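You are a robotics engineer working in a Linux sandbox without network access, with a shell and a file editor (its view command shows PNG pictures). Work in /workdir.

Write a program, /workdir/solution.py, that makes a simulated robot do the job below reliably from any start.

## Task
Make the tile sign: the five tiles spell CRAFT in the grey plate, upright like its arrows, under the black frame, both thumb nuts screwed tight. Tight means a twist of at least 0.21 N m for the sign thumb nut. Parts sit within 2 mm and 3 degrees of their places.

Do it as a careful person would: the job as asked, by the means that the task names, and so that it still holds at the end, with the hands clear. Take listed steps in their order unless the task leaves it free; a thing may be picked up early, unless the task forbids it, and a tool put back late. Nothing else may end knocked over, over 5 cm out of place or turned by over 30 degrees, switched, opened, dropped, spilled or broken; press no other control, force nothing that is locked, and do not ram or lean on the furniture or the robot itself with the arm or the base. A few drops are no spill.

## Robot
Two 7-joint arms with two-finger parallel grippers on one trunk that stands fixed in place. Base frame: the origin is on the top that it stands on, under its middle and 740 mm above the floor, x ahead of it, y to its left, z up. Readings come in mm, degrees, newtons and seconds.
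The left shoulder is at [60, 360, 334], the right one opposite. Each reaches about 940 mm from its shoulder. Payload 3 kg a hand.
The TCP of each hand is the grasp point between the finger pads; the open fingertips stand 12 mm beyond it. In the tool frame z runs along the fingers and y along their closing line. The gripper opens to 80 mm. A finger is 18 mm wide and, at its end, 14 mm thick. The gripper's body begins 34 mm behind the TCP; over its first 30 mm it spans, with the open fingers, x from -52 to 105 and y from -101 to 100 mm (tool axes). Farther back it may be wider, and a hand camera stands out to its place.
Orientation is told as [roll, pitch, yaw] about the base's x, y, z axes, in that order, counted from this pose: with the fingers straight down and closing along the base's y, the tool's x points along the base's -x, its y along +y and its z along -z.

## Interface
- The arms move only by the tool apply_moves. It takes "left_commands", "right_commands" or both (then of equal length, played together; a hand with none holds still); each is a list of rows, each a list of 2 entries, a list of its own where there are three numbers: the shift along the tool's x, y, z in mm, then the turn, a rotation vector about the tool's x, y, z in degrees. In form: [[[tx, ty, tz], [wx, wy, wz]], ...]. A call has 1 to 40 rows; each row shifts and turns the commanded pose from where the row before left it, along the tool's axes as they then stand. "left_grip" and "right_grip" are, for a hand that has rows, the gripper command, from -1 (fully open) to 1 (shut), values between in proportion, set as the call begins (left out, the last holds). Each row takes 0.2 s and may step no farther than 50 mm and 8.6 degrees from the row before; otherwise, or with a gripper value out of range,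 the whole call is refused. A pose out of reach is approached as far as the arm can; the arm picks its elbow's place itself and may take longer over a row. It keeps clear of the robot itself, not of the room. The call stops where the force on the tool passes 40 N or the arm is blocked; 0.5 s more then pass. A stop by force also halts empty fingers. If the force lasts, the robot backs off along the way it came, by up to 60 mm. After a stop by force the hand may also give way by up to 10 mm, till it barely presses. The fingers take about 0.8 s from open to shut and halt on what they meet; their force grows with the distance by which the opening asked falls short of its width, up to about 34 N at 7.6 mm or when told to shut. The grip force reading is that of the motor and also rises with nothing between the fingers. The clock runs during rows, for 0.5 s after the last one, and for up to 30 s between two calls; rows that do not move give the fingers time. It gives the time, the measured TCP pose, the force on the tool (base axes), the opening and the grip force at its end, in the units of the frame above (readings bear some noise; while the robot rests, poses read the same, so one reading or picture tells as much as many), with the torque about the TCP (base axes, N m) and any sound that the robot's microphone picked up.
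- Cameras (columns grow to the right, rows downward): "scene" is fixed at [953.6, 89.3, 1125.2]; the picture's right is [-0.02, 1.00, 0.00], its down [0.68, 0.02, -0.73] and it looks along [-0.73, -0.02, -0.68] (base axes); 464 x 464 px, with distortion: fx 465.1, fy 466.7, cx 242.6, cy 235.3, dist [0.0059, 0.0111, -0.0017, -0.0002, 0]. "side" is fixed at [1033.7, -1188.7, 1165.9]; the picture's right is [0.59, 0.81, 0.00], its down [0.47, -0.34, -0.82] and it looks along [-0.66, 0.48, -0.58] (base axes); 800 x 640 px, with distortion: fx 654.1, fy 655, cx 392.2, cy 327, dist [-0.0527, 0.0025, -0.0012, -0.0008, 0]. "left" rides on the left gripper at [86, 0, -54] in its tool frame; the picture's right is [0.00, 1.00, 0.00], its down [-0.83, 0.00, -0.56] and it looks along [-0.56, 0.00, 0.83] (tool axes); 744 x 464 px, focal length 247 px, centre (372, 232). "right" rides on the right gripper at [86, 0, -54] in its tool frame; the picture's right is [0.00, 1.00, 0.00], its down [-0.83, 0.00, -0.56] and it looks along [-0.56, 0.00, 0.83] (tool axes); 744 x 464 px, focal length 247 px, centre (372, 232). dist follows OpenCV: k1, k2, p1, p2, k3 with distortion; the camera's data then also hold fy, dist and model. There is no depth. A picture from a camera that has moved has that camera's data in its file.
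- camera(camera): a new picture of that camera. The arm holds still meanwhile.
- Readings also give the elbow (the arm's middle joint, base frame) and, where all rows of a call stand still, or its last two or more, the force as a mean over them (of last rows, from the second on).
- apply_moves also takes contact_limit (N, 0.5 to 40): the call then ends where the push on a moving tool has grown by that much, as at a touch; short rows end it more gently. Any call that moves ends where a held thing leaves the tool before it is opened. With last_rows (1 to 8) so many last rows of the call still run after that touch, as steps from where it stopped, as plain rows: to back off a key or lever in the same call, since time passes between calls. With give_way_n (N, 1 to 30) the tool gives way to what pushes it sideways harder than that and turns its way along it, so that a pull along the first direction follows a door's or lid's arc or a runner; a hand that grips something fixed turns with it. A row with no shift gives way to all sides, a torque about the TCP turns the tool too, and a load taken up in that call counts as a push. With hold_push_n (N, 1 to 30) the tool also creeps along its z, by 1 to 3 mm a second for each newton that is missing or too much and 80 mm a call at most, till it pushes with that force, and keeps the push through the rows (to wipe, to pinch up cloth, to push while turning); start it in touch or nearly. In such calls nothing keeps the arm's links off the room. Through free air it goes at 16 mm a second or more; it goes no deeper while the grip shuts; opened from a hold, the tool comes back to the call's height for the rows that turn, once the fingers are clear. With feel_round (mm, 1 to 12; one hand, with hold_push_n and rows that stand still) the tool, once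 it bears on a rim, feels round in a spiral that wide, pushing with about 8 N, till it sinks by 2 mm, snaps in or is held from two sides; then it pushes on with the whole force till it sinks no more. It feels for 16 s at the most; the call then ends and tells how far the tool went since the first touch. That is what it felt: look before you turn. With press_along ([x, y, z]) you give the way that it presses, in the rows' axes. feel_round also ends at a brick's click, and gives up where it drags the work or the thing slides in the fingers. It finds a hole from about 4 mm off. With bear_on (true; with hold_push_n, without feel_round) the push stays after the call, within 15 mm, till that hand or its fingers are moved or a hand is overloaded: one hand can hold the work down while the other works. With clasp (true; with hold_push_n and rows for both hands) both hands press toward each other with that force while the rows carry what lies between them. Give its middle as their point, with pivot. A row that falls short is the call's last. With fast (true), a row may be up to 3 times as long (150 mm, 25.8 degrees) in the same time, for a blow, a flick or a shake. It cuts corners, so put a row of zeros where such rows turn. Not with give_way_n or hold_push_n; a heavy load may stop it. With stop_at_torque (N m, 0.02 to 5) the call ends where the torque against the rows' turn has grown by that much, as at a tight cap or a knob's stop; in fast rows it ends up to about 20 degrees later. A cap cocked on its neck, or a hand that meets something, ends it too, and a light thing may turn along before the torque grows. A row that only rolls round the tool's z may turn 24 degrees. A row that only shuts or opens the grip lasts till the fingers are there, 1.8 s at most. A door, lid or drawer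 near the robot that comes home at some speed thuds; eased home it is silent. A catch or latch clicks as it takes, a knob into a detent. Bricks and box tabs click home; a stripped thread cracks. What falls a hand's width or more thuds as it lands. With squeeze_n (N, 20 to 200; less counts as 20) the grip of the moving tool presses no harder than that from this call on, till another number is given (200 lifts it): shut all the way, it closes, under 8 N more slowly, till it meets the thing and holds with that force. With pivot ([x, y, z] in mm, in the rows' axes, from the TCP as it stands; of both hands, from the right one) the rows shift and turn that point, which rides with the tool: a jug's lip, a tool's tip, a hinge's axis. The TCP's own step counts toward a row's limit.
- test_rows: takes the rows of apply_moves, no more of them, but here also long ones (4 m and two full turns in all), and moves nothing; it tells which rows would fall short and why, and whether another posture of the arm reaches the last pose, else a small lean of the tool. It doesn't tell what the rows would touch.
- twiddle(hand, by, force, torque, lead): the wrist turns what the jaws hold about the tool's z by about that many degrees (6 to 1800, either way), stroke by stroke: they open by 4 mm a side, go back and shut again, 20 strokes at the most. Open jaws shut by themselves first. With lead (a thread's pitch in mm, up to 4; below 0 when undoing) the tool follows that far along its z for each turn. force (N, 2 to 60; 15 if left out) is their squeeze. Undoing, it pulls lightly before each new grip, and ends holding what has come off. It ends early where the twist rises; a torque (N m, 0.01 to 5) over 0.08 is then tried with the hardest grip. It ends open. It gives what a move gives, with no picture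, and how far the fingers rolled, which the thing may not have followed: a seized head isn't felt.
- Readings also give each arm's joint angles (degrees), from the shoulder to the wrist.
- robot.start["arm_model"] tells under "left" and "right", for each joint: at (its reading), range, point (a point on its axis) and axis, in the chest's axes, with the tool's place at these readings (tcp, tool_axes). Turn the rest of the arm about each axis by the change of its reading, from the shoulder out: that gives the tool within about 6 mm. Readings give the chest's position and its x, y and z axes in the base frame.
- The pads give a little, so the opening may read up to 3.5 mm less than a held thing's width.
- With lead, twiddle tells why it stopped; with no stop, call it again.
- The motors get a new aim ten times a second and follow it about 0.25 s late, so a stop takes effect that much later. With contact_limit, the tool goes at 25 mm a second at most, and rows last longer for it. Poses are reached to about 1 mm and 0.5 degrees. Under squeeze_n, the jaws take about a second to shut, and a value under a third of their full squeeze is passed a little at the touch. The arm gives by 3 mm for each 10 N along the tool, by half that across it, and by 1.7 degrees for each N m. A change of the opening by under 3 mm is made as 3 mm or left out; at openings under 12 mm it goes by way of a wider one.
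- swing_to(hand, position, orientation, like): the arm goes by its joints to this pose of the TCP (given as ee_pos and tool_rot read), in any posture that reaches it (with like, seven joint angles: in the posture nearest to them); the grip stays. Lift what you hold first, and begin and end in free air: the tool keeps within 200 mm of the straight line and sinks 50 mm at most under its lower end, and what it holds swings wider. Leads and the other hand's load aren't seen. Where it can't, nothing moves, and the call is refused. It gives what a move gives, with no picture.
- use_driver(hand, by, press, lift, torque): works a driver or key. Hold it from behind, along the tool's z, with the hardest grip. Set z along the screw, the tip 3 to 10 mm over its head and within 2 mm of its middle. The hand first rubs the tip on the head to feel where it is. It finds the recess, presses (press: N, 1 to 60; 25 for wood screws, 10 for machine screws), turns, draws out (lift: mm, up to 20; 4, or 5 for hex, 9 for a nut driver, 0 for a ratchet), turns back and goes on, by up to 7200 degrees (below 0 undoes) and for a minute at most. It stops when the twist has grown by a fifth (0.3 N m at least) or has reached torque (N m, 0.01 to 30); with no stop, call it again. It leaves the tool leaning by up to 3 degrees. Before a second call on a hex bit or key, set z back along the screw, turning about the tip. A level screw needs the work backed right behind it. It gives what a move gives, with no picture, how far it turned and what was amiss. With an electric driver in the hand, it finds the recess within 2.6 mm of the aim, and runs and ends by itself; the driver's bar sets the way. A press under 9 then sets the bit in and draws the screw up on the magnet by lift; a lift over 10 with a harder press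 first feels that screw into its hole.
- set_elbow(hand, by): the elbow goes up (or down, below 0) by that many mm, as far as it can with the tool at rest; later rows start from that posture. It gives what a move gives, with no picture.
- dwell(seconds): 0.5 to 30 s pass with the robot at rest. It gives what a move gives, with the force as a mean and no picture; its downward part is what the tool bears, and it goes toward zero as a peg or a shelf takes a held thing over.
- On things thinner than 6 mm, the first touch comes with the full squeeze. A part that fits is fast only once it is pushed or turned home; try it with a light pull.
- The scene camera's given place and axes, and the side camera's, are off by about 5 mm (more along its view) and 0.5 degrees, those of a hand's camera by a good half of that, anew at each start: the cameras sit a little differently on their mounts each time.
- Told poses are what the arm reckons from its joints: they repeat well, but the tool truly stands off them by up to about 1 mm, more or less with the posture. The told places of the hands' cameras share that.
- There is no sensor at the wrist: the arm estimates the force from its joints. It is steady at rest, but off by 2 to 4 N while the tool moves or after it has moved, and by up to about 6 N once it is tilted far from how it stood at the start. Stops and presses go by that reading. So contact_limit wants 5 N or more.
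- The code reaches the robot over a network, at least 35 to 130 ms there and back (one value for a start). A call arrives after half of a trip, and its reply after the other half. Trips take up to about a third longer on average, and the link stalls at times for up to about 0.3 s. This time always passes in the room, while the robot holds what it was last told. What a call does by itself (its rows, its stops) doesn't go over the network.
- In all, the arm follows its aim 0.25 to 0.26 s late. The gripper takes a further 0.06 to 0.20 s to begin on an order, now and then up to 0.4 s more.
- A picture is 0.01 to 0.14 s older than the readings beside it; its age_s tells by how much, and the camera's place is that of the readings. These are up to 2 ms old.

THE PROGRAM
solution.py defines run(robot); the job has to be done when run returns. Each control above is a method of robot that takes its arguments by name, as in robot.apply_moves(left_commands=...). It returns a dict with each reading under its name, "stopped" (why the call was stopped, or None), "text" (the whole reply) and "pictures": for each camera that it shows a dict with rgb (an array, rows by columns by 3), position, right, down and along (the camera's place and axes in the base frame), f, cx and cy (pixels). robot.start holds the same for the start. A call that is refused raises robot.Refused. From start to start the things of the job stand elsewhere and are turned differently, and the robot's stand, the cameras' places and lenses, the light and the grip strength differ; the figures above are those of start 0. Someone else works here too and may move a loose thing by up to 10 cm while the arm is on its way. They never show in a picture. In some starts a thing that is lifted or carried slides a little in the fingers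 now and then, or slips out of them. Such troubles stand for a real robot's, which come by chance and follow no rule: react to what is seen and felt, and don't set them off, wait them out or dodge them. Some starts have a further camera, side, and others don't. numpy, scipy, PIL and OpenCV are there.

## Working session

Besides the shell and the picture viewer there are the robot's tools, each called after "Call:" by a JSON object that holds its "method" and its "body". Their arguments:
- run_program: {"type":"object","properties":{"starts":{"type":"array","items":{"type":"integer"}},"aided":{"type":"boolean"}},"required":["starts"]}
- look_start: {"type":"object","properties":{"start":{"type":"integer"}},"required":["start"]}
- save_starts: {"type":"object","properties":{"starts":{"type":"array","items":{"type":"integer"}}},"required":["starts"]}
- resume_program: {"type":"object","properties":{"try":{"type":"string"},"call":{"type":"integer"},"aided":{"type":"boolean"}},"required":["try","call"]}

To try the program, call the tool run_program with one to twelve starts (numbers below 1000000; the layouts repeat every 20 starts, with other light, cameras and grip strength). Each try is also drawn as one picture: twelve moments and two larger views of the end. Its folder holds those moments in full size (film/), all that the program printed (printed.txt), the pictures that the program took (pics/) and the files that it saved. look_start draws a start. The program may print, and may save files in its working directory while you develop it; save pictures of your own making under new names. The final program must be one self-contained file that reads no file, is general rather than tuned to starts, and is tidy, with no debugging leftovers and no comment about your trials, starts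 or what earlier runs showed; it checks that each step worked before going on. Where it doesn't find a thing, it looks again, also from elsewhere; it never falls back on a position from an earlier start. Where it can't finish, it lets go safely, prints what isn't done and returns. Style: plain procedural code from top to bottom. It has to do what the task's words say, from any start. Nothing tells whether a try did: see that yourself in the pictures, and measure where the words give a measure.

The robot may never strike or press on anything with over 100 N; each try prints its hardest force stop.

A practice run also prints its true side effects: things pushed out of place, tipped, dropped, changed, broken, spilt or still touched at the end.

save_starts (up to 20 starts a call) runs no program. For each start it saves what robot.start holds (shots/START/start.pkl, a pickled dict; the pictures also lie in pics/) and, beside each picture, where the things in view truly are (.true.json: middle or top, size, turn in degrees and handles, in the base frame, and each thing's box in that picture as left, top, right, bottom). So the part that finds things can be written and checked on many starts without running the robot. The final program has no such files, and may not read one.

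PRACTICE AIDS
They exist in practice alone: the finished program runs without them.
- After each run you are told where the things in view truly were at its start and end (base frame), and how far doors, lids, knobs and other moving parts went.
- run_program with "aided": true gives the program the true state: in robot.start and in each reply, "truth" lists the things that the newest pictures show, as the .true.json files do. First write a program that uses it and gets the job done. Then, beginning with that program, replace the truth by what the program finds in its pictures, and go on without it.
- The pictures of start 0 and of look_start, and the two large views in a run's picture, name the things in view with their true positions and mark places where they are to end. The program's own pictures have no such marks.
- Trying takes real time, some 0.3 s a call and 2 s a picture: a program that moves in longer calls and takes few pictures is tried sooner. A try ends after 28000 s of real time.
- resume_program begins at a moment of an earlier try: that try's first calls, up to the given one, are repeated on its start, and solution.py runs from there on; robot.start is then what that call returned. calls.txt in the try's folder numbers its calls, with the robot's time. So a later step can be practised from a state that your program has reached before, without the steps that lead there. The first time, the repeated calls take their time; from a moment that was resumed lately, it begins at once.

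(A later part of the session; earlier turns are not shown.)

```bash
cd /workdir && cat mk.sh && cat p0.py && cat p1.py
```

```text
#!/bin/bash
cd /workdir; cat p0.py p1.py p2.py p3.py p4.py > core.py
if [ "$1" = final ]; then cp core.py solution.py; else cat core.py $1 dbg.py > solution.py; fi
python3 -c "import ast;ast.parse(open('/workdir/solution.py').read())"
"""Makes the tile sign: five letter tiles into the plate, the frame over them, two thumb nuts tight.

Things are found by matching their edges in the pictures of the hand cameras. Lengths are in mm, angles in
degrees, and a pose is a 4 x 4 matrix in the base frame. A part's origin is the middle of its top face.
"""
import cv2
import numpy as np
from scipy.spatial.transform import Rotation

# ---------------------------------------------------------------- the parts

WORD = "CRAFT"
PITCH = 58.0
PLATE_TOP = 11.0
TILE_HALF, TILE_THICK = 26.7, 10.0
FRAME_THICK, RAIL_MIDDLE, RAIL_WIDTH = 6.0, 33.2, 18.2
STUD_AT, STUD_TOP = 160.0, 39.0
NUT_RADIUS, NUT_DISC, NUT_HEIGHT = 14.45, 9.7, 15.0
NUTS = ("first nut", "second nut")
HUES = {"C": 0, "R": 52, "A": 125, "F": 203, "T": 273}
ARROW = [(0, 16.7), (-11.8, 1.6), (-4.25, 1.6), (-4.25, -17), (4.25, -17), (4.25, 1.6), (11.8, 1.6)]
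LETTERS = {
    "C": [(-6.4, 16.4), (-9.9, 14.2), (-12.0, 12.4), (-14.8, 6.9), (-15.3, 4.4), (-15.4, -2.4), (-14.7, -6.2),
          (-13.4, -9.6), (-11.9, -11.7), (-9.1, -14.3), (-4.1, -16.3), (0.6, -16.6), (5.2, -16.5),
          (10.9, -15.2), (12.1, -14.0), (12.7, -12.4), (12.7, -9.6), (11.4, -5.6), (10.2, -4.6), (9.0, -4.6),
          (2.7, -6.4), (1.1, -6.4), (-0.1, -5.8), (-1.7, -2.8), (-1.9, 2.5), (-0.9, 5.9), (1.1, 7.5),
          (3.4, 7.5), (9.2, 6.2), (11.1, 6.7), (12.0, 8.6), (12.9, 11.9), (12.5, 15.4), (9.8, 17.3),
          (5.2, 18.1), (-0.8, 18.0)],
    "R": [(-15.0, 15.3), (-15.3, 13.4), (-15.1, -14.3), (-13.9, -15.0), (-12.0, -15.3), (-3.4, -14.5),
          (-2.8, -13.3), (-2.9, -5.6), (-2.5, -5.2), (-2.0, -6.0), (0.4, -13.7), (1.1, -14.8), (6.9, -15.3),
          (10.9, -14.8), (13.4, -13.9), (13.9, -12.8), (13.6, -11.1), (9.3, -3.2), (9.3, -2.8), (11.9, 0.6),
          (12.6, 2.6), (13.0, 5.5), (12.8, 10.3), (10.8, 13.8), (6.5, 16.0), (1.0, 16.5), (-11.9, 16.3)],
    "A": [(5.0, 15.7), (-3.4, 15.8), (-6.9, 15.2), (-8.7, 14.4), (-16.7, -12.1), (-15.9, -13.2), (-14.1, -13.8),
          (-11.1, -14.4), (-4.7, -14.0), (-3.7, -13.1), (-3.4, -10.3), (-2.1, -9.7), (0.4, -9.8), (1.0, -12.9),
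          (2.4, -13.9), (10.5, -14.5), (12.6, -13.8), (13.9, -13.0), (13.3, -10.1), (6.0, 14.4)],
    "F": [(11.1, 17.9), (-9.6, 17.9), (-12.3, 17.4), (-13.4, 15.9), (-13.3, -12.7), (-13.1, -16.3),
          (-10.4, -16.8), (-5.9, -16.7), (0.3, -15.8), (0.3, -5.7), (8.5, -5.8), (9.4, -5.1), (10.3, -2.0),
          (10.3, 2.1), (9.8, 4.0), (8.3, 4.3), (0.8, 3.9), (0.2, 4.3), (0.2, 7.0), (0.8, 7.2), (10.5, 6.7),
          (11.1, 7.5), (11.6, 11.1), (11.5, 16.4)],
    "T": [(-14.1, 17.3), (-14.9, 16.5), (-15.6, 13.8), (-15.8, 8.5), (-15.1, 5.6), (-13.9, 4.9), (-8.6, 5.0),
          (-8.0, 4.5), (-8.0, -15.0), (-7.0, -15.8), (0.7, -15.8), (4.6, -15.1), (5.2, -14.5), (5.1, 4.6),
          (5.7, 5.1), (10.6, 5.1), (11.9, 5.9), (13.0, 11.5), (12.5, 16.7), (11.6, 17.2)],
}


# ---------------------------------------------------------------- poses

def turn(axis, degrees):
    return Rotation.from_euler(axis, degrees, degrees=True).as_matrix()


def pose_of(position=(0, 0, 0), axes=np.eye(3)):
    pose = np.eye(4)
    pose[:3, :3], pose[:3, 3] = axes, position
    return pose


def shifted(pose, by):
    return pose_of(pose[:3, 3] + by, pose[:3, :3])


def at_height(pose, z):
    return shifted(pose, (0, 0, z - pose[2, 3]))


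def carry(pose, points):
    return np.asarray(points, float) @ pose[:3, :3].T + pose[:3, 3]


def yaw_of(pose):
    return np.degrees(np.arctan2(pose[1, 0] - pose[0, 1], pose[0, 0] + pose[1, 1]))


def tilt_of(pose):
    return np.degrees(np.arccos(np.clip(pose[2, 2], -1, 1)))


def levelled(pose):
    return pose_of(pose[:3, 3], turn("z", yaw_of(pose)))


def angle_between(a, b):
    return np.degrees(Rotation.from_matrix(a[:3, :3].T @ b[:3, :3]).magnitude())


def apart(a, b):
    """Distance between two poses as seen from above."""
    return np.linalg.norm(a[:2, 3] - b[:2, 3])


# ---------------------------------------------------------------- edge models

def outline(corners, spacing, z=0.0, wall=0.0, bright=0):
    """Samples of a polygon that has its material on the left. A row holds the point, the tangent, the height
    of the wall under the edge, and whether the material is the brighter side (1), the darker (-1) or either."""
    corners = np.array(corners, float)
    sides = np.roll(corners, -1, 0) - corners
    lengths = np.linalg.norm(sides, axis=1)
    ends = np.cumsum(lengths)
    count = int(round(ends[-1] / spacing))
    along = (np.arange(count) + 0.5) * ends[-1] / count
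    side = np.searchsorted(ends, along)
    tangents = sides[side] / lengths[side, None]
    points = corners[side] + tangents * (along - ends[side] + lengths[side])[:, None]
    ones = np.ones((count, 1))
    return np.hstack([points, z * ones, tangents, 0 * ones, wall * ones, bright * ones])


def rectangle(half_x, half_y):
    return np.array([(-half_x, -half_y), (half_x, -half_y), (half_x, half_y), (-half_x, half_y)])


def circle(radius, x=0.0):
    angles = np.linspace(0, 2 * np.pi, 48, endpoint=False)
    return np.column_stack([x + radius * np.cos(angles), radius * np.sin(angles)])


def block(half_x, half_y, height):
    return np.array([(x, y, z) for x, y in rectangle(half_x, half_y) for z in (0, -height)])


def pocket(letter):
    """Where a tile belongs, in the plate's frame."""
    return pose_of(((WORD.index(letter) - 2) * PITCH, 0, TILE_THICK))


def letter_edges(letter):
    return outline(LETTERS[letter], 1.5, bright=1)


def plate_edges(done):
    """The plate with the parts that are in place. Its rim is told by its skyline, under the frame by its foot."""
    rim = rectangle(175.7, 42.2)
    parts = [outline(rim[::-1], 3.0, z=-10.3, wall=0.1) if "frame" in done else outline(rim, 5.0, z=-0.7, wall=0.1)]
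    for letter in WORD:
        middle = pocket(letter)[:2, 3]
        if letter in done:
            parts.append(outline(LETTERS[letter] + middle, 4.0, z=TILE_THICK, bright=1))
        else:
            parts.append(outline(ARROW + middle, 2.5, bright=-1))
    return np.vstack(parts)


def frame_edges():
    return np.vstack([outline(rectangle(175.8, 42.3), 4.0, wall=5.6),
                      outline(rectangle(140.1, 24.15)[::-1], 4.0, wall=5.6)])


def nut_edges():
    return np.vstack([outline(circle(NUT_RADIUS), 2.0, wall=NUT_DISC), outline(circle(3.2)[::-1], 1.2, bright=1)])


# ---------------------------------------------------------------- pictures

def make_view(picture, tool, opening, mount):
    """A picture with its camera, corrected by mount (shift and turn in the camera's axes)."""
    left, _, right = np.linalg.svd(np.array([picture["right"], picture["down"], picture["along"]], float))
    view = {"image": cv2.GaussianBlur(np.asarray(picture["rgb"], np.float32), (0, 0), 0.6),
            "told": (np.array(picture["position"], float), left @ right), "mount": np.array(mount, float),
            "f": picture["f"], "centre": np.array([picture["cx"], picture["cy"]]) - 0.5, "tool": tool}
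    view["free"] = np.zeros(view["image"].shape[:2], np.uint8)
    view["free"][4:-24, 4:-4] = 1
    margin = 1.0 if np.any(mount) else 5.0
    for side in (-1, 1):
        finger = [(x, side * (opening / 2 + y), z) for x in (-10 - margin, 10 + margin)
                  for y, z in ((-1 - margin, 12 + margin), (17 + margin, 12 + margin), (-1 - margin, -34), (34, -34))]
        view = hiding(view, carry(tool, finger))
    return view


def camera_of(view, mount=None):
    mount = view["mount"] if mount is None else mount
    position, axes = view["told"]
    return position + mount[:3] @ axes, Rotation.from_rotvec(mount[3:], degrees=True).as_matrix() @ axes


def project(view, points, mount=None):
    position, axes = camera_of(view, mount)
    local = (points - position) @ axes.T
    return view["centre"] + view["f"] * local[..., :2] / np.maximum(local[..., 2:], 1.0)


def hiding(view, corners):
    """The view without the part of the picture that a convex body covers."""
    free = view["free"].copy()
    hull = cv2.convexHull(np.round(np.clip(project(view, corners), -5000, 5000)).astype(np.int32))
    cv2.fillConvexPoly(free, hull, 0)
    return dict(view, free=free)


def sample(image, pixels, how=cv2.INTER_LINEAR):
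    pixels = np.clip(pixels, -1000, 2000).astype(np.float32)
    return cv2.remap(image, pixels[..., 0], pixels[..., 1], how)


def from_above(view, centre, radius, cell):
    """The level plane through centre as seen from above: its points, their colours and which of them are in view."""
    steps = np.arange(-round(radius / cell), round(radius / cell) + 1) * cell
    points = np.stack(np.broadcast_arrays(centre[0] + steps[None], centre[1] + steps[:, None], centre[2]), -1)
    pixels = project(view, points)
    return points, sample(view["image"], pixels), sample(view["free"], pixels, cv2.INTER_NEAREST)


def peaks(score, spacing, count):
    """Row and column of the highest local maxima."""
    tops = np.argwhere((score >= cv2.dilate(score, np.ones((spacing, spacing), np.uint8))) & (score > 0))
    return [tuple(top) for top in tops[np.argsort(-score[tuple(tops.T)])[:count]]]


def sightings(view, edges, turns, centre, radius, cell, count):
    """Rough poses at which the picture's edges run like the model's, the likeliest first."""
    half = int(np.abs(np.linalg.norm(edges[:, :2], axis=1)).max() / cell) + 4
    points, colours, free = from_above(view, centre, (round(radius / cell) + half) * cell, cell / 2)
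    colours = np.log(colours + 25)
    gx, gy = (cv2.Sobel(colours, cv2.CV_32F, *order, scale=0.25 / cell) for order in ((1, 0), (0, 1)))
    field = np.dstack([(gx * gx - gy * gy).sum(2), 2 * (gx * gy).sum(2)])
    field *= (cv2.erode(free, np.ones((3, 3), np.uint8)) / ((gx * gx + gy * gy).sum(2) + 0.006))[..., None]
    field = np.ascontiguousarray(cv2.GaussianBlur(field, (0, 0), 1.5)[::2, ::2])
    points = points[::2, ::2][half:-half, half:-half]
    eye = camera_of(view)[0] - centre
    scores = []
    for axes in turns:
        ends = np.stack([edges[:, :3], edges[:, :3] + edges[:, 3:6]]) @ axes.T
        ends = eye[:2] + (ends[..., :2] - eye[:2]) * eye[2] / (eye[2] - ends[..., 2:])
        angles = 2 * np.arctan2(*(ends[1] - ends[0]).T[::-1])
        cells = np.clip(np.round(ends[0] / cell).astype(int) + half, 0, 2 * half)
        template = np.zeros((2 * half + 1, 2 * half + 1, 2), np.float32)
        np.add.at(template, (cells[:, 1], cells[:, 0]), -np.column_stack([np.cos(angles), np.sin(angles)]))
        scores.append(cv2.matchTemplate(field, template, cv2.TM_CCORR))
    scores = np.array(scores)
    return [pose_of(points[top], turns[np.argmax(scores[(slice(None),) + top])])
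            for top in peaks(scores.max(0), 7, count)]


def find_edges(view, edges, pose, reach):
    """Looks for each visible edge sample within reach pixels of where the pose puts it."""
    points, tangents = carry(pose, edges[:, :3]), edges[:, 3:6] @ pose[:3, :3].T
    outward = np.cross(tangents, pose[:3, 2])
    pixels = project(view, points)
    run = project(view, points + tangents) - pixels
    run /= np.linalg.norm(run, axis=1, keepdims=True) + 1e-9
    normals = run[:, ::-1] * (-1, 1)
    feet = edges.copy()
    feet[:, 2] -= edges[:, 6]
    foot_pixels = project(view, carry(pose, feet[:, :3]))
    facing = (edges[:, 6] > 0) & (((camera_of(view)[0] - points) * outward).sum(1) > 0)
    tall = facing & (np.abs(((foot_pixels - pixels) * normals).sum(1)) > 3.5)
    plain = ~facing
    rows = np.vstack([edges[plain], feet[tall], edges[tall]])
    pixels = np.vstack([pixels[plain], foot_pixels[tall], pixels[tall]])
    normals = np.vstack([normals[plain], normals[tall], normals[tall]])
    sure = np.arange(len(rows)) < plain.sum() + tall.sum()
    shown = sample(view["free"], pixels[None], cv2.INTER_NEAREST)[0] > 0
    rows, pixels, normals, sure = rows[shown], pixels[shown], normals[shown], sure[shown]
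    if not len(rows):
        return rows, pixels, normals, sure, sure, np.zeros(0)
    steps = np.arange(-reach - 1, reach + 1.1, 0.5)
    profile = sum(sample(view["image"], (pixels + aside * normals[:, ::-1] * (-1, 1))[:, None]
                         + steps[:, None] * normals[:, None], cv2.INTER_CUBIC) for aside in (-1, 0, 1)) / 3
    change = profile[:, :-2] - profile[:, 2:]
    strength = np.where(rows[:, 7:] == 0, np.linalg.norm(change, axis=2) / 1.73, rows[:, 7:] * change.mean(2))
    steps = steps[2:-2]
    crest = (strength[:, 1:-1] >= strength[:, :-2]) & (strength[:, 1:-1] >= strength[:, 2:])
    best = np.argmax(crest * strength[:, 1:-1] / (1 + 0.5 * (steps / reach) ** 2), 1)
    index = np.arange(len(rows))
    before, top, after = (strength[index, best + k] for k in (0, 1, 2))
    offsets = steps[best] + 0.25 * np.clip((before - after) / (before - 2 * top + after - 1e-6), -2, 2)
    found = crest[index, best] & (top > 2.0 + 0.03 * profile.mean((1, 2)))
    return rows, pixels + offsets[:, None] * normals, normals, found, sure, offsets


def fit(edges, pose, views, slack, reaches=(5, 3, 2, 1.5, 1.5), mount_slack=(0,) * 6, axes=np.eye(3)):
    """Fits a pose, and with mount_slack also the camera's mount, to the edges in the views.
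    slack: how far the pose may be off along and about the axes. Returns the pose, the mount, and the share and
    the number of the visible samples that lie on an edge, both for the worse of the model's two directions."""
    spread = np.concatenate([slack, mount_slack, [0.4]])
    loose = np.flatnonzero(spread)
    values = np.zeros(13)

    def moved(x):
        spin = Rotation.from_rotvec(axes @ x[3:6], degrees=True).as_matrix()
        return pose_of(pose[:3, 3] + axes @ x[:3], spin @ pose[:3, :3])

    def seen_with(x):
        return [dict(view, mount=view["mount"] + x[6:12]) for view in views]

    def misses(x):
        now = moved(x)
        return np.concatenate([(((project(view, carry(now, rows[:, :3])) - hits) * normals).sum(1)
                                + x[12] * rows[:, 7])[found]
                               for view, (rows, hits, normals, found, _, _) in zip(seen_with(x), matches)])

    for reach in reaches:
        matches = [find_edges(view, edges, moved(values), reach) for view in seen_with(values)]
        miss = misses(values)
        if len(miss) < 12:
            return pose, views[0]["mount"], 0.0, 0.0
        slopes = np.column_stack([misses(values + 0.01 * np.eye(13)[k]) - miss for k in loose]) / 0.01
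        step = np.zeros(len(loose))
        for scale in (1.0, 0.5, 0.3, 0.25):
            weights = 1 / (1 + ((miss + slopes @ step) / (scale * reach)) ** 2) ** 2 / (0.4 * reach) ** 2
            step = -np.linalg.solve((slopes.T * weights) @ slopes + np.diag(spread[loose] ** -2.0),
                                    slopes.T @ (weights * miss) + values[loose] / spread[loose] ** 2)
        values[loose] += step
    on_edge, lengthwise = [], []
    for view in seen_with(values):
        rows, _, _, found, sure, offsets = find_edges(view, edges, moved(values), 3)
        on_edge.append((found & (np.abs(offsets - values[12] * rows[:, 7]) < 0.8))[sure])
        lengthwise.append((np.abs(rows[:, 3]) > 0.707)[sure])
    on_edge, lengthwise = np.concatenate(on_edge), np.concatenate(lengthwise)
    groups = [on_edge[lengthwise], on_edge[~lengthwise]]
    share = min([group.mean() for group in groups if len(group) > 5], default=0.0)
    return moved(values), views[0]["mount"] + values[6:12], share, min(group.sum() for group in groups)


def brass_spots(view, centre, radius, count):
    """Places whose colour stands out as brass does."""
    points, colours, free = from_above(view, centre, radius + 40, 2.0)
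    red, green, blue = np.moveaxis(np.log(colours + 12), 2, 0)
    brass = np.clip(np.minimum(2 * green - red - blue, 6 * (red - green) + 0.6), 0, 0.9) * free
    around = cv2.morphologyEx(cv2.GaussianBlur(brass, (0, 0), 1.5), cv2.MORPH_TOPHAT, np.ones((21, 21), np.uint8))
    score = cv2.GaussianBlur(around, (0, 0), 4) - cv2.GaussianBlur(around, (0, 0), 12) - 0.03
    return [points[20:-20, 20:-20][top] for top in peaks(score[20:-20, 20:-20], 15, count)]
```

```bash
cd /workdir && cat p2.py p3.py
```

```text
# ---------------------------------------------------------------- the arms

HANDS = ("left", "right")
SIDE = {"left": 1, "right": -1}
SHOULDER = {"left": np.array([60.0, 360.0, 334.0]), "right": np.array([60.0, -360.0, 334.0])}
JOINT_LOW = np.array([-164.0, -99.0, -164.0, 6.0, -164.0, -33.0, -209.0])
JOINT_HIGH = np.array([164.0, 99.0, 164.0, 174.0, 164.0, 179.0, 119.0])
UPPER_ARM, FOREARM, WRIST = np.array([82.5, 0, 316.0]), np.array([-82.5, 0, 384.0]), np.array([-88.0, 0, 207.0])
DOWN = np.diag([-1.0, 1.0, -1.0])
STILL = [[0.0, 0.0, 0.0], [0.0, 0.0, 0.0]]
FINGERTIP = 12.0
CARRY_HEIGHT, SWING_HEIGHT = 66.0, 135.0


def pointing_down(position, yaw):
    return pose_of(position, turn("z", yaw) @ DOWN)


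def heading(tool):
    """The yaw of a tool that points down."""
    return np.degrees(np.arctan2(-tool[0, 1], tool[1, 1]))


def from_shoulder(hand, pose):
    return np.linalg.norm(pose[:2, 3] - SHOULDER[hand][:2])


def easiest_posture(hand, tool):
    """Solves the arm for each angle of its last joint. Returns how awkward the best posture is, and its angles."""
    mirror = np.array([-1, 1, -1, 1, -1, 1, -1]) if hand == "left" else np.ones(7)
    last = np.arange(JOINT_LOW[6] + 8, JOINT_HIGH[6] - 8, 1.5) * mirror[6]
    wrist = tool[:3, :3] @ turn("z", -last)
    span = (tool[:3, 3] - SHOULDER[hand]) @ wrist - WRIST
    upper, fore = np.linalg.norm(UPPER_ARM), np.linalg.norm(FOREARM)
    bend = ((span ** 2).sum(1) - upper ** 2 - fore ** 2) / (2 * upper * fore)
    fourth = np.degrees(np.arccos(np.clip(bend, -1, 1)) + np.arccos(UPPER_ARM @ FOREARM / upper / fore))
    reach = turn("y", -fourth) @ UPPER_ARM + FOREARM
    slant = reach[:, 2] / np.hypot(span[:, 0], span[:, 2])
    best = (np.inf, None)
    for branch in (1, -1):
        sixth = np.degrees(np.arctan2(-span[:, 0], span[:, 2]) + branch * np.arccos(np.clip(slant, -1, 1)))
        across = np.einsum("nij,nj->ni", turn("y", sixth), span)
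        fifth = np.degrees(np.arctan2(0, reach[:, 0]) - np.arctan2(across[:, 1], across[:, 0]))
        arm = wrist @ turn("y", -sixth) @ turn("z", -fifth) @ turn("y", -fourth)
        for flip in (1, -1):
            joints = np.column_stack([np.degrees(np.arctan2(flip * arm[:, 1, 2], flip * arm[:, 0, 2])),
                                      np.degrees(flip * np.arccos(np.clip(arm[:, 2, 2], -1, 1))),
                                      np.degrees(np.arctan2(flip * arm[:, 2, 1], -flip * arm[:, 2, 0])),
                                      fourth, (fifth + 180) % 360 - 180, (sixth + 180) % 360 - 180, last]) * mirror
            margin = np.minimum(joints - JOINT_LOW, JOINT_HIGH - joints)
            cost = ((3 / np.maximum(margin - (0, 0, 0, 0, 0, 0, 6), 0.1)).sum(1) + np.abs(joints[:, 4]) / 60
                    + (np.abs(joints[:, 0]) + np.abs(joints[:, 2])) / 120 + (326 - (arm @ UPPER_ARM)[:, 2]) / 200
                    + np.maximum(62 - fourth, 0) / 6)
            cost[(np.abs(bend) > 1) | (np.abs(slant) > 1) | (margin.min(1) < 1.5) | (fourth < 46)] = np.inf
            if cost.min() < best[0]:
                best = (cost.min(), joints[np.argmin(cost)])
    return best


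def effort(hand, tool):
    """How awkward it is to work at this pose; infinite where the arm cannot."""
    rim = carry(tool, [(105, 0, -50), (-52, 0, -50)] + [(x, y, -50) for x, y in rectangle(26, 100)])
    room = min(np.linalg.norm(rim[:, :2] - SHOULDER[side][:2], axis=1).min() for side in HANDS)
    above = at_height(tool, max(tool[2, 3], CARRY_HEIGHT))
    return max(easiest_posture(hand, tool)[0], easiest_posture(hand, above)[0]) + np.clip(112 - room, 0, 30)


def act(job, control, **arguments):
    reply = getattr(job["robot"], control)(**arguments)
    if "left_ee_pos" in reply:
        job["now"] = reply
    return reply


def tool_pose(job, hand):
    return pose_of(job["now"][hand + "_ee_pos"], turn("xyz", job["now"][hand + "_tool_rot"]) @ DOWN)


def opening(job, hand):
    return job["now"][hand + "_gripper_width"]


def rows_along(start, path, step=40.0, twist=8.0):
    rows = []
    for goal in path:
        shift = goal[:3, 3] - start[:3, 3]
        spin = Rotation.from_matrix(start[:3, :3].T @ goal[:3, :3]).as_rotvec(degrees=True)
        count = int(np.ceil(max(np.linalg.norm(shift) / step, np.linalg.norm(spin) / twist, 1e-6)))
        for k in range(count):
            axes = start[:3, :3] @ Rotation.from_rotvec(spin * k / count, degrees=True).as_matrix()
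            rows.append([(shift @ axes / count).tolist(), (spin / count).tolist()])
        start = goal
    return rows


def follow(job, hand, path, step=40.0, **options):
    """Moves the tool straight through these poses. Returns why it was stopped, or None."""
    start = job["aim"][hand]
    rows = rows_along(start, path, step)
    job["parked"].discard(hand)
    job["aim"][hand] = path[-1]
    for first in range(0, len(rows), 40):
        stopped = act(job, "apply_moves", **{hand + "_commands": rows[first:first + 40]}, **options)["stopped"]
        tool = tool_pose(job, hand)
        if stopped:
            upright = len(path) == 1 and apart(start, path[0]) < 3 and apart(tool, path[0]) < 3
            job["aim"][hand] = at_height(path[0], tool[2, 3]) if upright else tool
            return stopped
    if np.linalg.norm(tool[:3, 3] - path[-1][:3, 3]) > 6 or angle_between(tool, path[-1]) > 4:
        job["aim"][hand] = tool
        return "fell short"
    return None


def within_reach(job, hand, path):
    rows = rows_along(job["aim"][hand], path, 50.0, 20.0)
    return "fall short" not in act(job, "test_rows", **{hand + "_commands": rows[:40]})["text"]


def some_posture_reaches(job, hand, goal):
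    rows = rows_along(job["aim"][hand], [goal], 2000.0, 200.0)
    return "no clear posture" not in act(job, "test_rows", **{hand + "_commands": rows})["text"]


def set_fingers(job, hand, width, **options):
    grip = float(np.clip(1 - width / 40, -1, 1))
    act(job, "apply_moves", **{hand + "_commands": [STILL], hand + "_grip": grip}, **options)


def clear_above(hand, tool):
    """A pose from which the arm can swing: high enough, and not hard by its own foot."""
    outward = np.append(tool[:2, 3] - SHOULDER[hand][:2], 0)
    tool = shifted(tool, outward * max(245 / np.linalg.norm(outward) - 1, 0))
    return at_height(tool, max(tool[2, 3], SWING_HEIGHT))


def swing(job, hand, goal):
    """Rises, and goes by the joints to a pose in free air. Tells whether it arrived."""
    start = job["aim"][hand]
    if start[2, 3] < SWING_HEIGHT - 5:
        follow(job, hand, [at_height(start, max(start[2, 3], CARRY_HEIGHT)), clear_above(hand, start)])
        if tool_pose(job, hand)[2, 3] < SWING_HEIGHT - 35:
            return False
    joints = easiest_posture(hand, goal)[1]
    if joints is None:
        return False
    job["parked"].discard(hand)
    try:
        reply = act(job, "swing_to", hand=hand, position=goal[:3, 3].tolist(), like=joints.tolist(),
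                    orientation=Rotation.from_matrix(goal[:3, :3] @ DOWN).as_euler("xyz", degrees=True).tolist())
    except job["robot"].Refused:
        return False
    arrived = not reply["stopped"] and np.linalg.norm(tool_pose(job, hand)[:3, 3] - goal[:3, 3]) < 6
    job["aim"][hand] = goal if arrived else tool_pose(job, hand)
    return arrived


def park(job, hand):
    """Holds an arm high over its own side, where the other one can pass under it."""
    rest = pointing_down((430, 390 * SIDE[hand], 540), 0)
    if hand not in job["parked"]:
        halfway = pointing_down((480, 300 * SIDE[hand], 260), 0)
        if swing(job, hand, rest) or swing(job, hand, halfway) and swing(job, hand, rest):
            job["parked"].add(hand)


def other(hand):
    return HANDS[hand == "left"]


def low_path(job, hand, goal):
    """The straight way to the goal just over the work, turning the way that the last joint allows."""
    start = job["aim"][hand]
    bearing = [np.degrees(np.arctan2(*(pose[1::-1, 3] - SHOULDER[hand][1::-1]))) for pose in (start, goal)]
    spins = (heading(goal) - heading(start) + 180) % 360 - 180 + np.array([-360, 0, 360])
    last_joint = job["now"][hand + "_joint angles"][6] + SIDE[hand] * (spins - bearing[1] + bearing[0])
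    spin = spins[np.argmin(np.abs(last_joint - (JOINT_LOW[6] + JOINT_HIGH[6]) / 2))]
    first, last = (at_height(pose, max(pose[2, 3], CARRY_HEIGHT)) for pose in (start, goal))
    between = [pose_of(first[:3, 3] + part * (last[:3, 3] - first[:3, 3]), turn("z", part * spin) @ first[:3, :3])
               for part in (0, 1 / 3, 2 / 3)]
    return between + [last, goal]


def travel(job, hand, goal):
    """Brings the tool to a pose over the work. A load is carried low where the arm's posture allows."""
    start, load = job["aim"][hand], job["held"][hand]
    near = np.linalg.norm(goal[:3, 3] - start[:3, 3]) < 130 and angle_between(start, goal) < 35
    if near or load:
        path = low_path(job, hand, goal)
        folded = abs(job["now"][hand + "_joint angles"][4]) > 60
        roomy = min(from_shoulder(hand, pose) for pose in path) > 305
        if (folded or roomy or load == "frame") and within_reach(job, hand, path):
            return follow(job, hand, path, 30.0) is None
    if load == "frame" or not swing(job, hand, clear_above(hand, goal)):
        return False
    path = [at_height(goal, max(goal[2, 3], CARRY_HEIGHT)), goal]
    return goal[2, 3] >= SWING_HEIGHT and apart(job["aim"][hand], goal) < 1 or (
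        within_reach(job, hand, path) and follow(job, hand, path) is None)


def line_up(job, hand, goal, spin_leeway=0.5):
    """Brings the tool closely to a pose. Its joints stick near their aim, so it comes in afresh each time,
    aiming off by what it missed."""
    aim = goal
    for _ in range(5):
        follow(job, hand, [pose_of(aim[:3, 3] + (0, 0, 4), turn("z", 1.5) @ aim[:3, :3])], 15.0)
        follow(job, hand, [aim], 2.0)
        tool = tool_pose(job, hand)
        spin = (heading(goal) - heading(tool) + 180) % 360 - 180
        if apart(tool, goal) < 0.5 and abs(spin) < spin_leeway:
            break
        aim = pose_of(aim[:3, 3] + np.clip(goal[:3, 3] - tool[:3, 3], -1, 1) * (0.5, 0.5, 0),
                      turn("z", 0.7 * np.clip(spin, -0.5, 0.5)) @ aim[:3, :3])


def sink(job, hand, z, force=6):
    """Lowers the tool to this height or until it touches. Returns how far it stayed above."""
    follow(job, hand, [at_height(job["aim"][hand], z)], 3.0, contact_limit=force)
    return tool_pose(job, hand)[2, 3] - z


# ---------------------------------------------------------------- finding things

LOOKOUTS = [(460, 300, 300, 180), (460, 30, 300, 180), (400, 280, 300, 0), (400, 120, 280, 90), (420, 330, 280, -90),
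            (400, 0, 300, 0), (380, 380, 200, 160)]
TABLE_MIDDLE, TABLE_RADIUS, TABLE_CELL = np.array([400.0, 0.0, 0.0]), 500.0, 5.0


def solid(name):
    if name in NUTS:
        return np.array([(x, y, z) for x, y in circle(NUT_RADIUS + 0.5)[::4] for z in (0, -NUT_DISC - 2)])
    if name in ("plate", "frame"):
        return block(176, 42.5, PLATE_TOP if name == "plate" else FRAME_THICK)
    return block(TILE_HALF, TILE_HALF, TILE_THICK)


def edges_of(job, name):
    if name in NUTS:
        return nut_edges()
    if name == "plate":
        return plate_edges(job["done"])
    return frame_edges() if name == "frame" else letter_edges(name)


def look(job, hand):
    picture = act(job, "camera", camera=hand)["pictures"][hand]
    return make_view(picture, tool_pose(job, hand), opening(job, hand), job["mount"][hand])


def right_colour(name, pose, view):
    if name in NUTS:
        spots, hue, leeway, vivid = circle(9.0), 46, 20, 0.2
    elif name in HUES:
        spots, hue, leeway, vivid = outline(rectangle(22, 22), 4.0)[:, :2], HUES[name], 28, 0.15
    else:
        return True
    pixels = project(view, carry(pose, np.column_stack([spots, np.zeros(len(spots))])))[None]
    colours = sample(view["image"], pixels)[sample(view["free"], pixels, cv2.INTER_NEAREST) > 0]
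    if len(colours) < len(spots) / 2:
        return False
    hues, saturations, _ = cv2.cvtColor(colours[None] / 255, cv2.COLOR_RGB2HSV)[0].T
    return np.mean((np.abs((hues - hue + 180) % 360 - 180) < leeway) & (saturations > vivid)) > 0.45


def leaning(tilts, directions, yaws):
    return [turn("z", way) @ turn("y", tilt) @ turn("z", yaw - way)
            for tilt in tilts for way in np.arange(0, 360, 360 / directions) for yaw in yaws]


def guesses(job, name, view, centre, radius):
    """Batches of rough poses of a thing near centre, the cheap and likely ones first."""
    edges = edges_of(job, name)
    cell = float(np.clip(np.linalg.norm(camera_of(view)[0] - centre) / 170, 1.2, 2.0))
    if name in NUTS:
        for spot in brass_spots(view, centre, radius, 5):
            yield (sightings(view, edges, [np.eye(3)], spot, 16, cell * 0.6, 2)
                   + sightings(view, edges, leaning((25, 45, 65), 12, [0]), spot, 16, cell * 0.6, 3))
    elif name in HUES:
        edges = np.vstack([edges, outline(rectangle(TILE_HALF, TILE_HALF), 3.3)])
        yield sightings(view, edges, leaning([0], 1, range(0, 360, 10)), centre, radius, cell, 4)
        if radius < 200:
            yield sightings(view, edges, leaning((20, 40), 8, range(0, 360, 12)), centre, radius, cell, 4)
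    else:
        yield sightings(view, edges, leaning([0], 1, range(0, 360 if name == "plate" else 180, 2)), centre, radius, 3, 5)


def refine(job, name, pose, views, rough=True):
    """The pose that fits the views best near the given one, and how well it does; level unless it clearly leans."""
    edges = edges_of(job, name)
    if name == "plate":
        pose, _, share, count = fit(edges, pose, views, (6, 6, 4, 0.2, 0.2, 3), (7, 4, 2, 1.5, 1.5))
        return pose, share * (count >= 12)
    spin = 0.01 if name in NUTS else 6
    reaches = (4, 3, 2, 1.5, 1.5) if rough else (3, 2, 1.5)
    flat, _, flat_share, flat_count = fit(edges, levelled(pose), views, (6, 6, 6, 0, 0, spin), reaches)
    start = flat if tilt_of(pose) < 1 else pose
    tilted, _, share, count = fit(edges, start, views, (6, 6, 6, 8, 8, spin), reaches)
    if tilt_of(tilted) < (1.5 if name == "frame" else 4) or flat_share > share - 0.04 and tilt_of(tilted) < 14:
        tilted, share, count = flat, flat_share, flat_count
    return tilted, share * (count >= 14)


def spot(job, name, view, centre, radius, closest=False):
    """Where a thing is in this view, within radius of centre, or None."""
    found = []
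    for batch in guesses(job, name, view, np.array(centre, float), radius):
        for guess in batch:
            pose, share = refine(job, name, guess, [view])
            twin = job["where"].get(NUTS[name == NUTS[0]]) if name in NUTS else None
            if (share > 0.8 and -5 < pose[2, 3] < 62 and right_colour(name, pose, view)
                    and (twin is None or apart(twin, pose) > 22)):
                found.append((share, pose))
        if found and max(share for share, _ in found) > 0.9:
            break
    return max(found, key=lambda pair: pair[0])[1] if found else None


def note_bare_table(job, view):
    _, colours, free = from_above(view, TABLE_MIDDLE, TABLE_RADIUS, TABLE_CELL)
    greenness = np.log((colours[..., 1] + 12) / (colours[..., 0] + 12))
    bare = greenness > np.percentile(greenness[free > 0], 75) - 0.18
    job["bare"] += np.where(bare, 1, -2) * (free > 0)


def survey(job, names, hands=HANDS):
    """Looks over the table from one lookout after another until these things are found."""
    for name in names:
        job["where"].pop(name, None)
    for x, y, z, yaw in LOOKOUTS:
        for hand in hands:
            missing = [name for name in names if name not in job["where"]]
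            if not missing:
                return True
            if y < 300 or apart(job["aim"][other(hand)], pose_of((x, y * SIDE[hand], 0))) < 480:
                park(job, other(hand))
            if not swing(job, hand, pointing_down((x, y * SIDE[hand], z), yaw * SIDE[hand])):
                continue
            view = look(job, hand)
            note_bare_table(job, view)
            for name in missing:
                centre = (390, y * SIDE[hand], PLATE_TOP if name == "plate" else 22)
                pose = spot(job, name, view, centre, 300)
                if pose is not None:
                    job["where"][name] = pose
    return all(name in job["where"] for name in names)


def calibrate(job, hand):
    """Finds how the hand's camera sits on its mount, from views of the plate all round."""
    park(job, other(hand))
    plate, views, poses = job["where"]["plate"], [], []
    away = -SIDE[hand] * np.sign(plate[1, 0])
    for along, spin in ((0, 90), (70, -90), (0, 0), (70, 180)):
        position = carry(plate, (away * along, 0, 0))
        if swing(job, hand, pointing_down((*position[:2], SWING_HEIGHT), yaw_of(plate) + spin)):
            view = look(job, hand)
            pose = spot(job, "plate", view, plate[:3, 3], 40)
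            if pose is not None:
                views.append(view)
                poses.append(pose)
    if len(views) < 3:
        return False
    terms = np.vstack([np.hstack([np.eye(3)[:, :2], -view["told"][1].T]) for view in views])
    seen = np.concatenate([pose[:3, 3] - (0, 0, PLATE_TOP) for pose in poses])
    x, y, *shift = np.linalg.lstsq(terms, seen, rcond=None)[0]
    views = [dict(view, mount=view["mount"] + (*shift, 0, 0, 0)) for view in views]
    plate = pose_of((x, y, PLATE_TOP), levelled(poses[0])[:3, :3])
    plate, mount, share, _ = fit(edges_of(job, "plate"), plate, views, (3, 3, 0, 0, 0, 2),
                                 mount_slack=(3, 3, 3, 0.3, 0.3, 0.3))
    if share < 0.8:
        return False
    job["mount"][hand], job["where"]["plate"] = mount, plate
    return True
```

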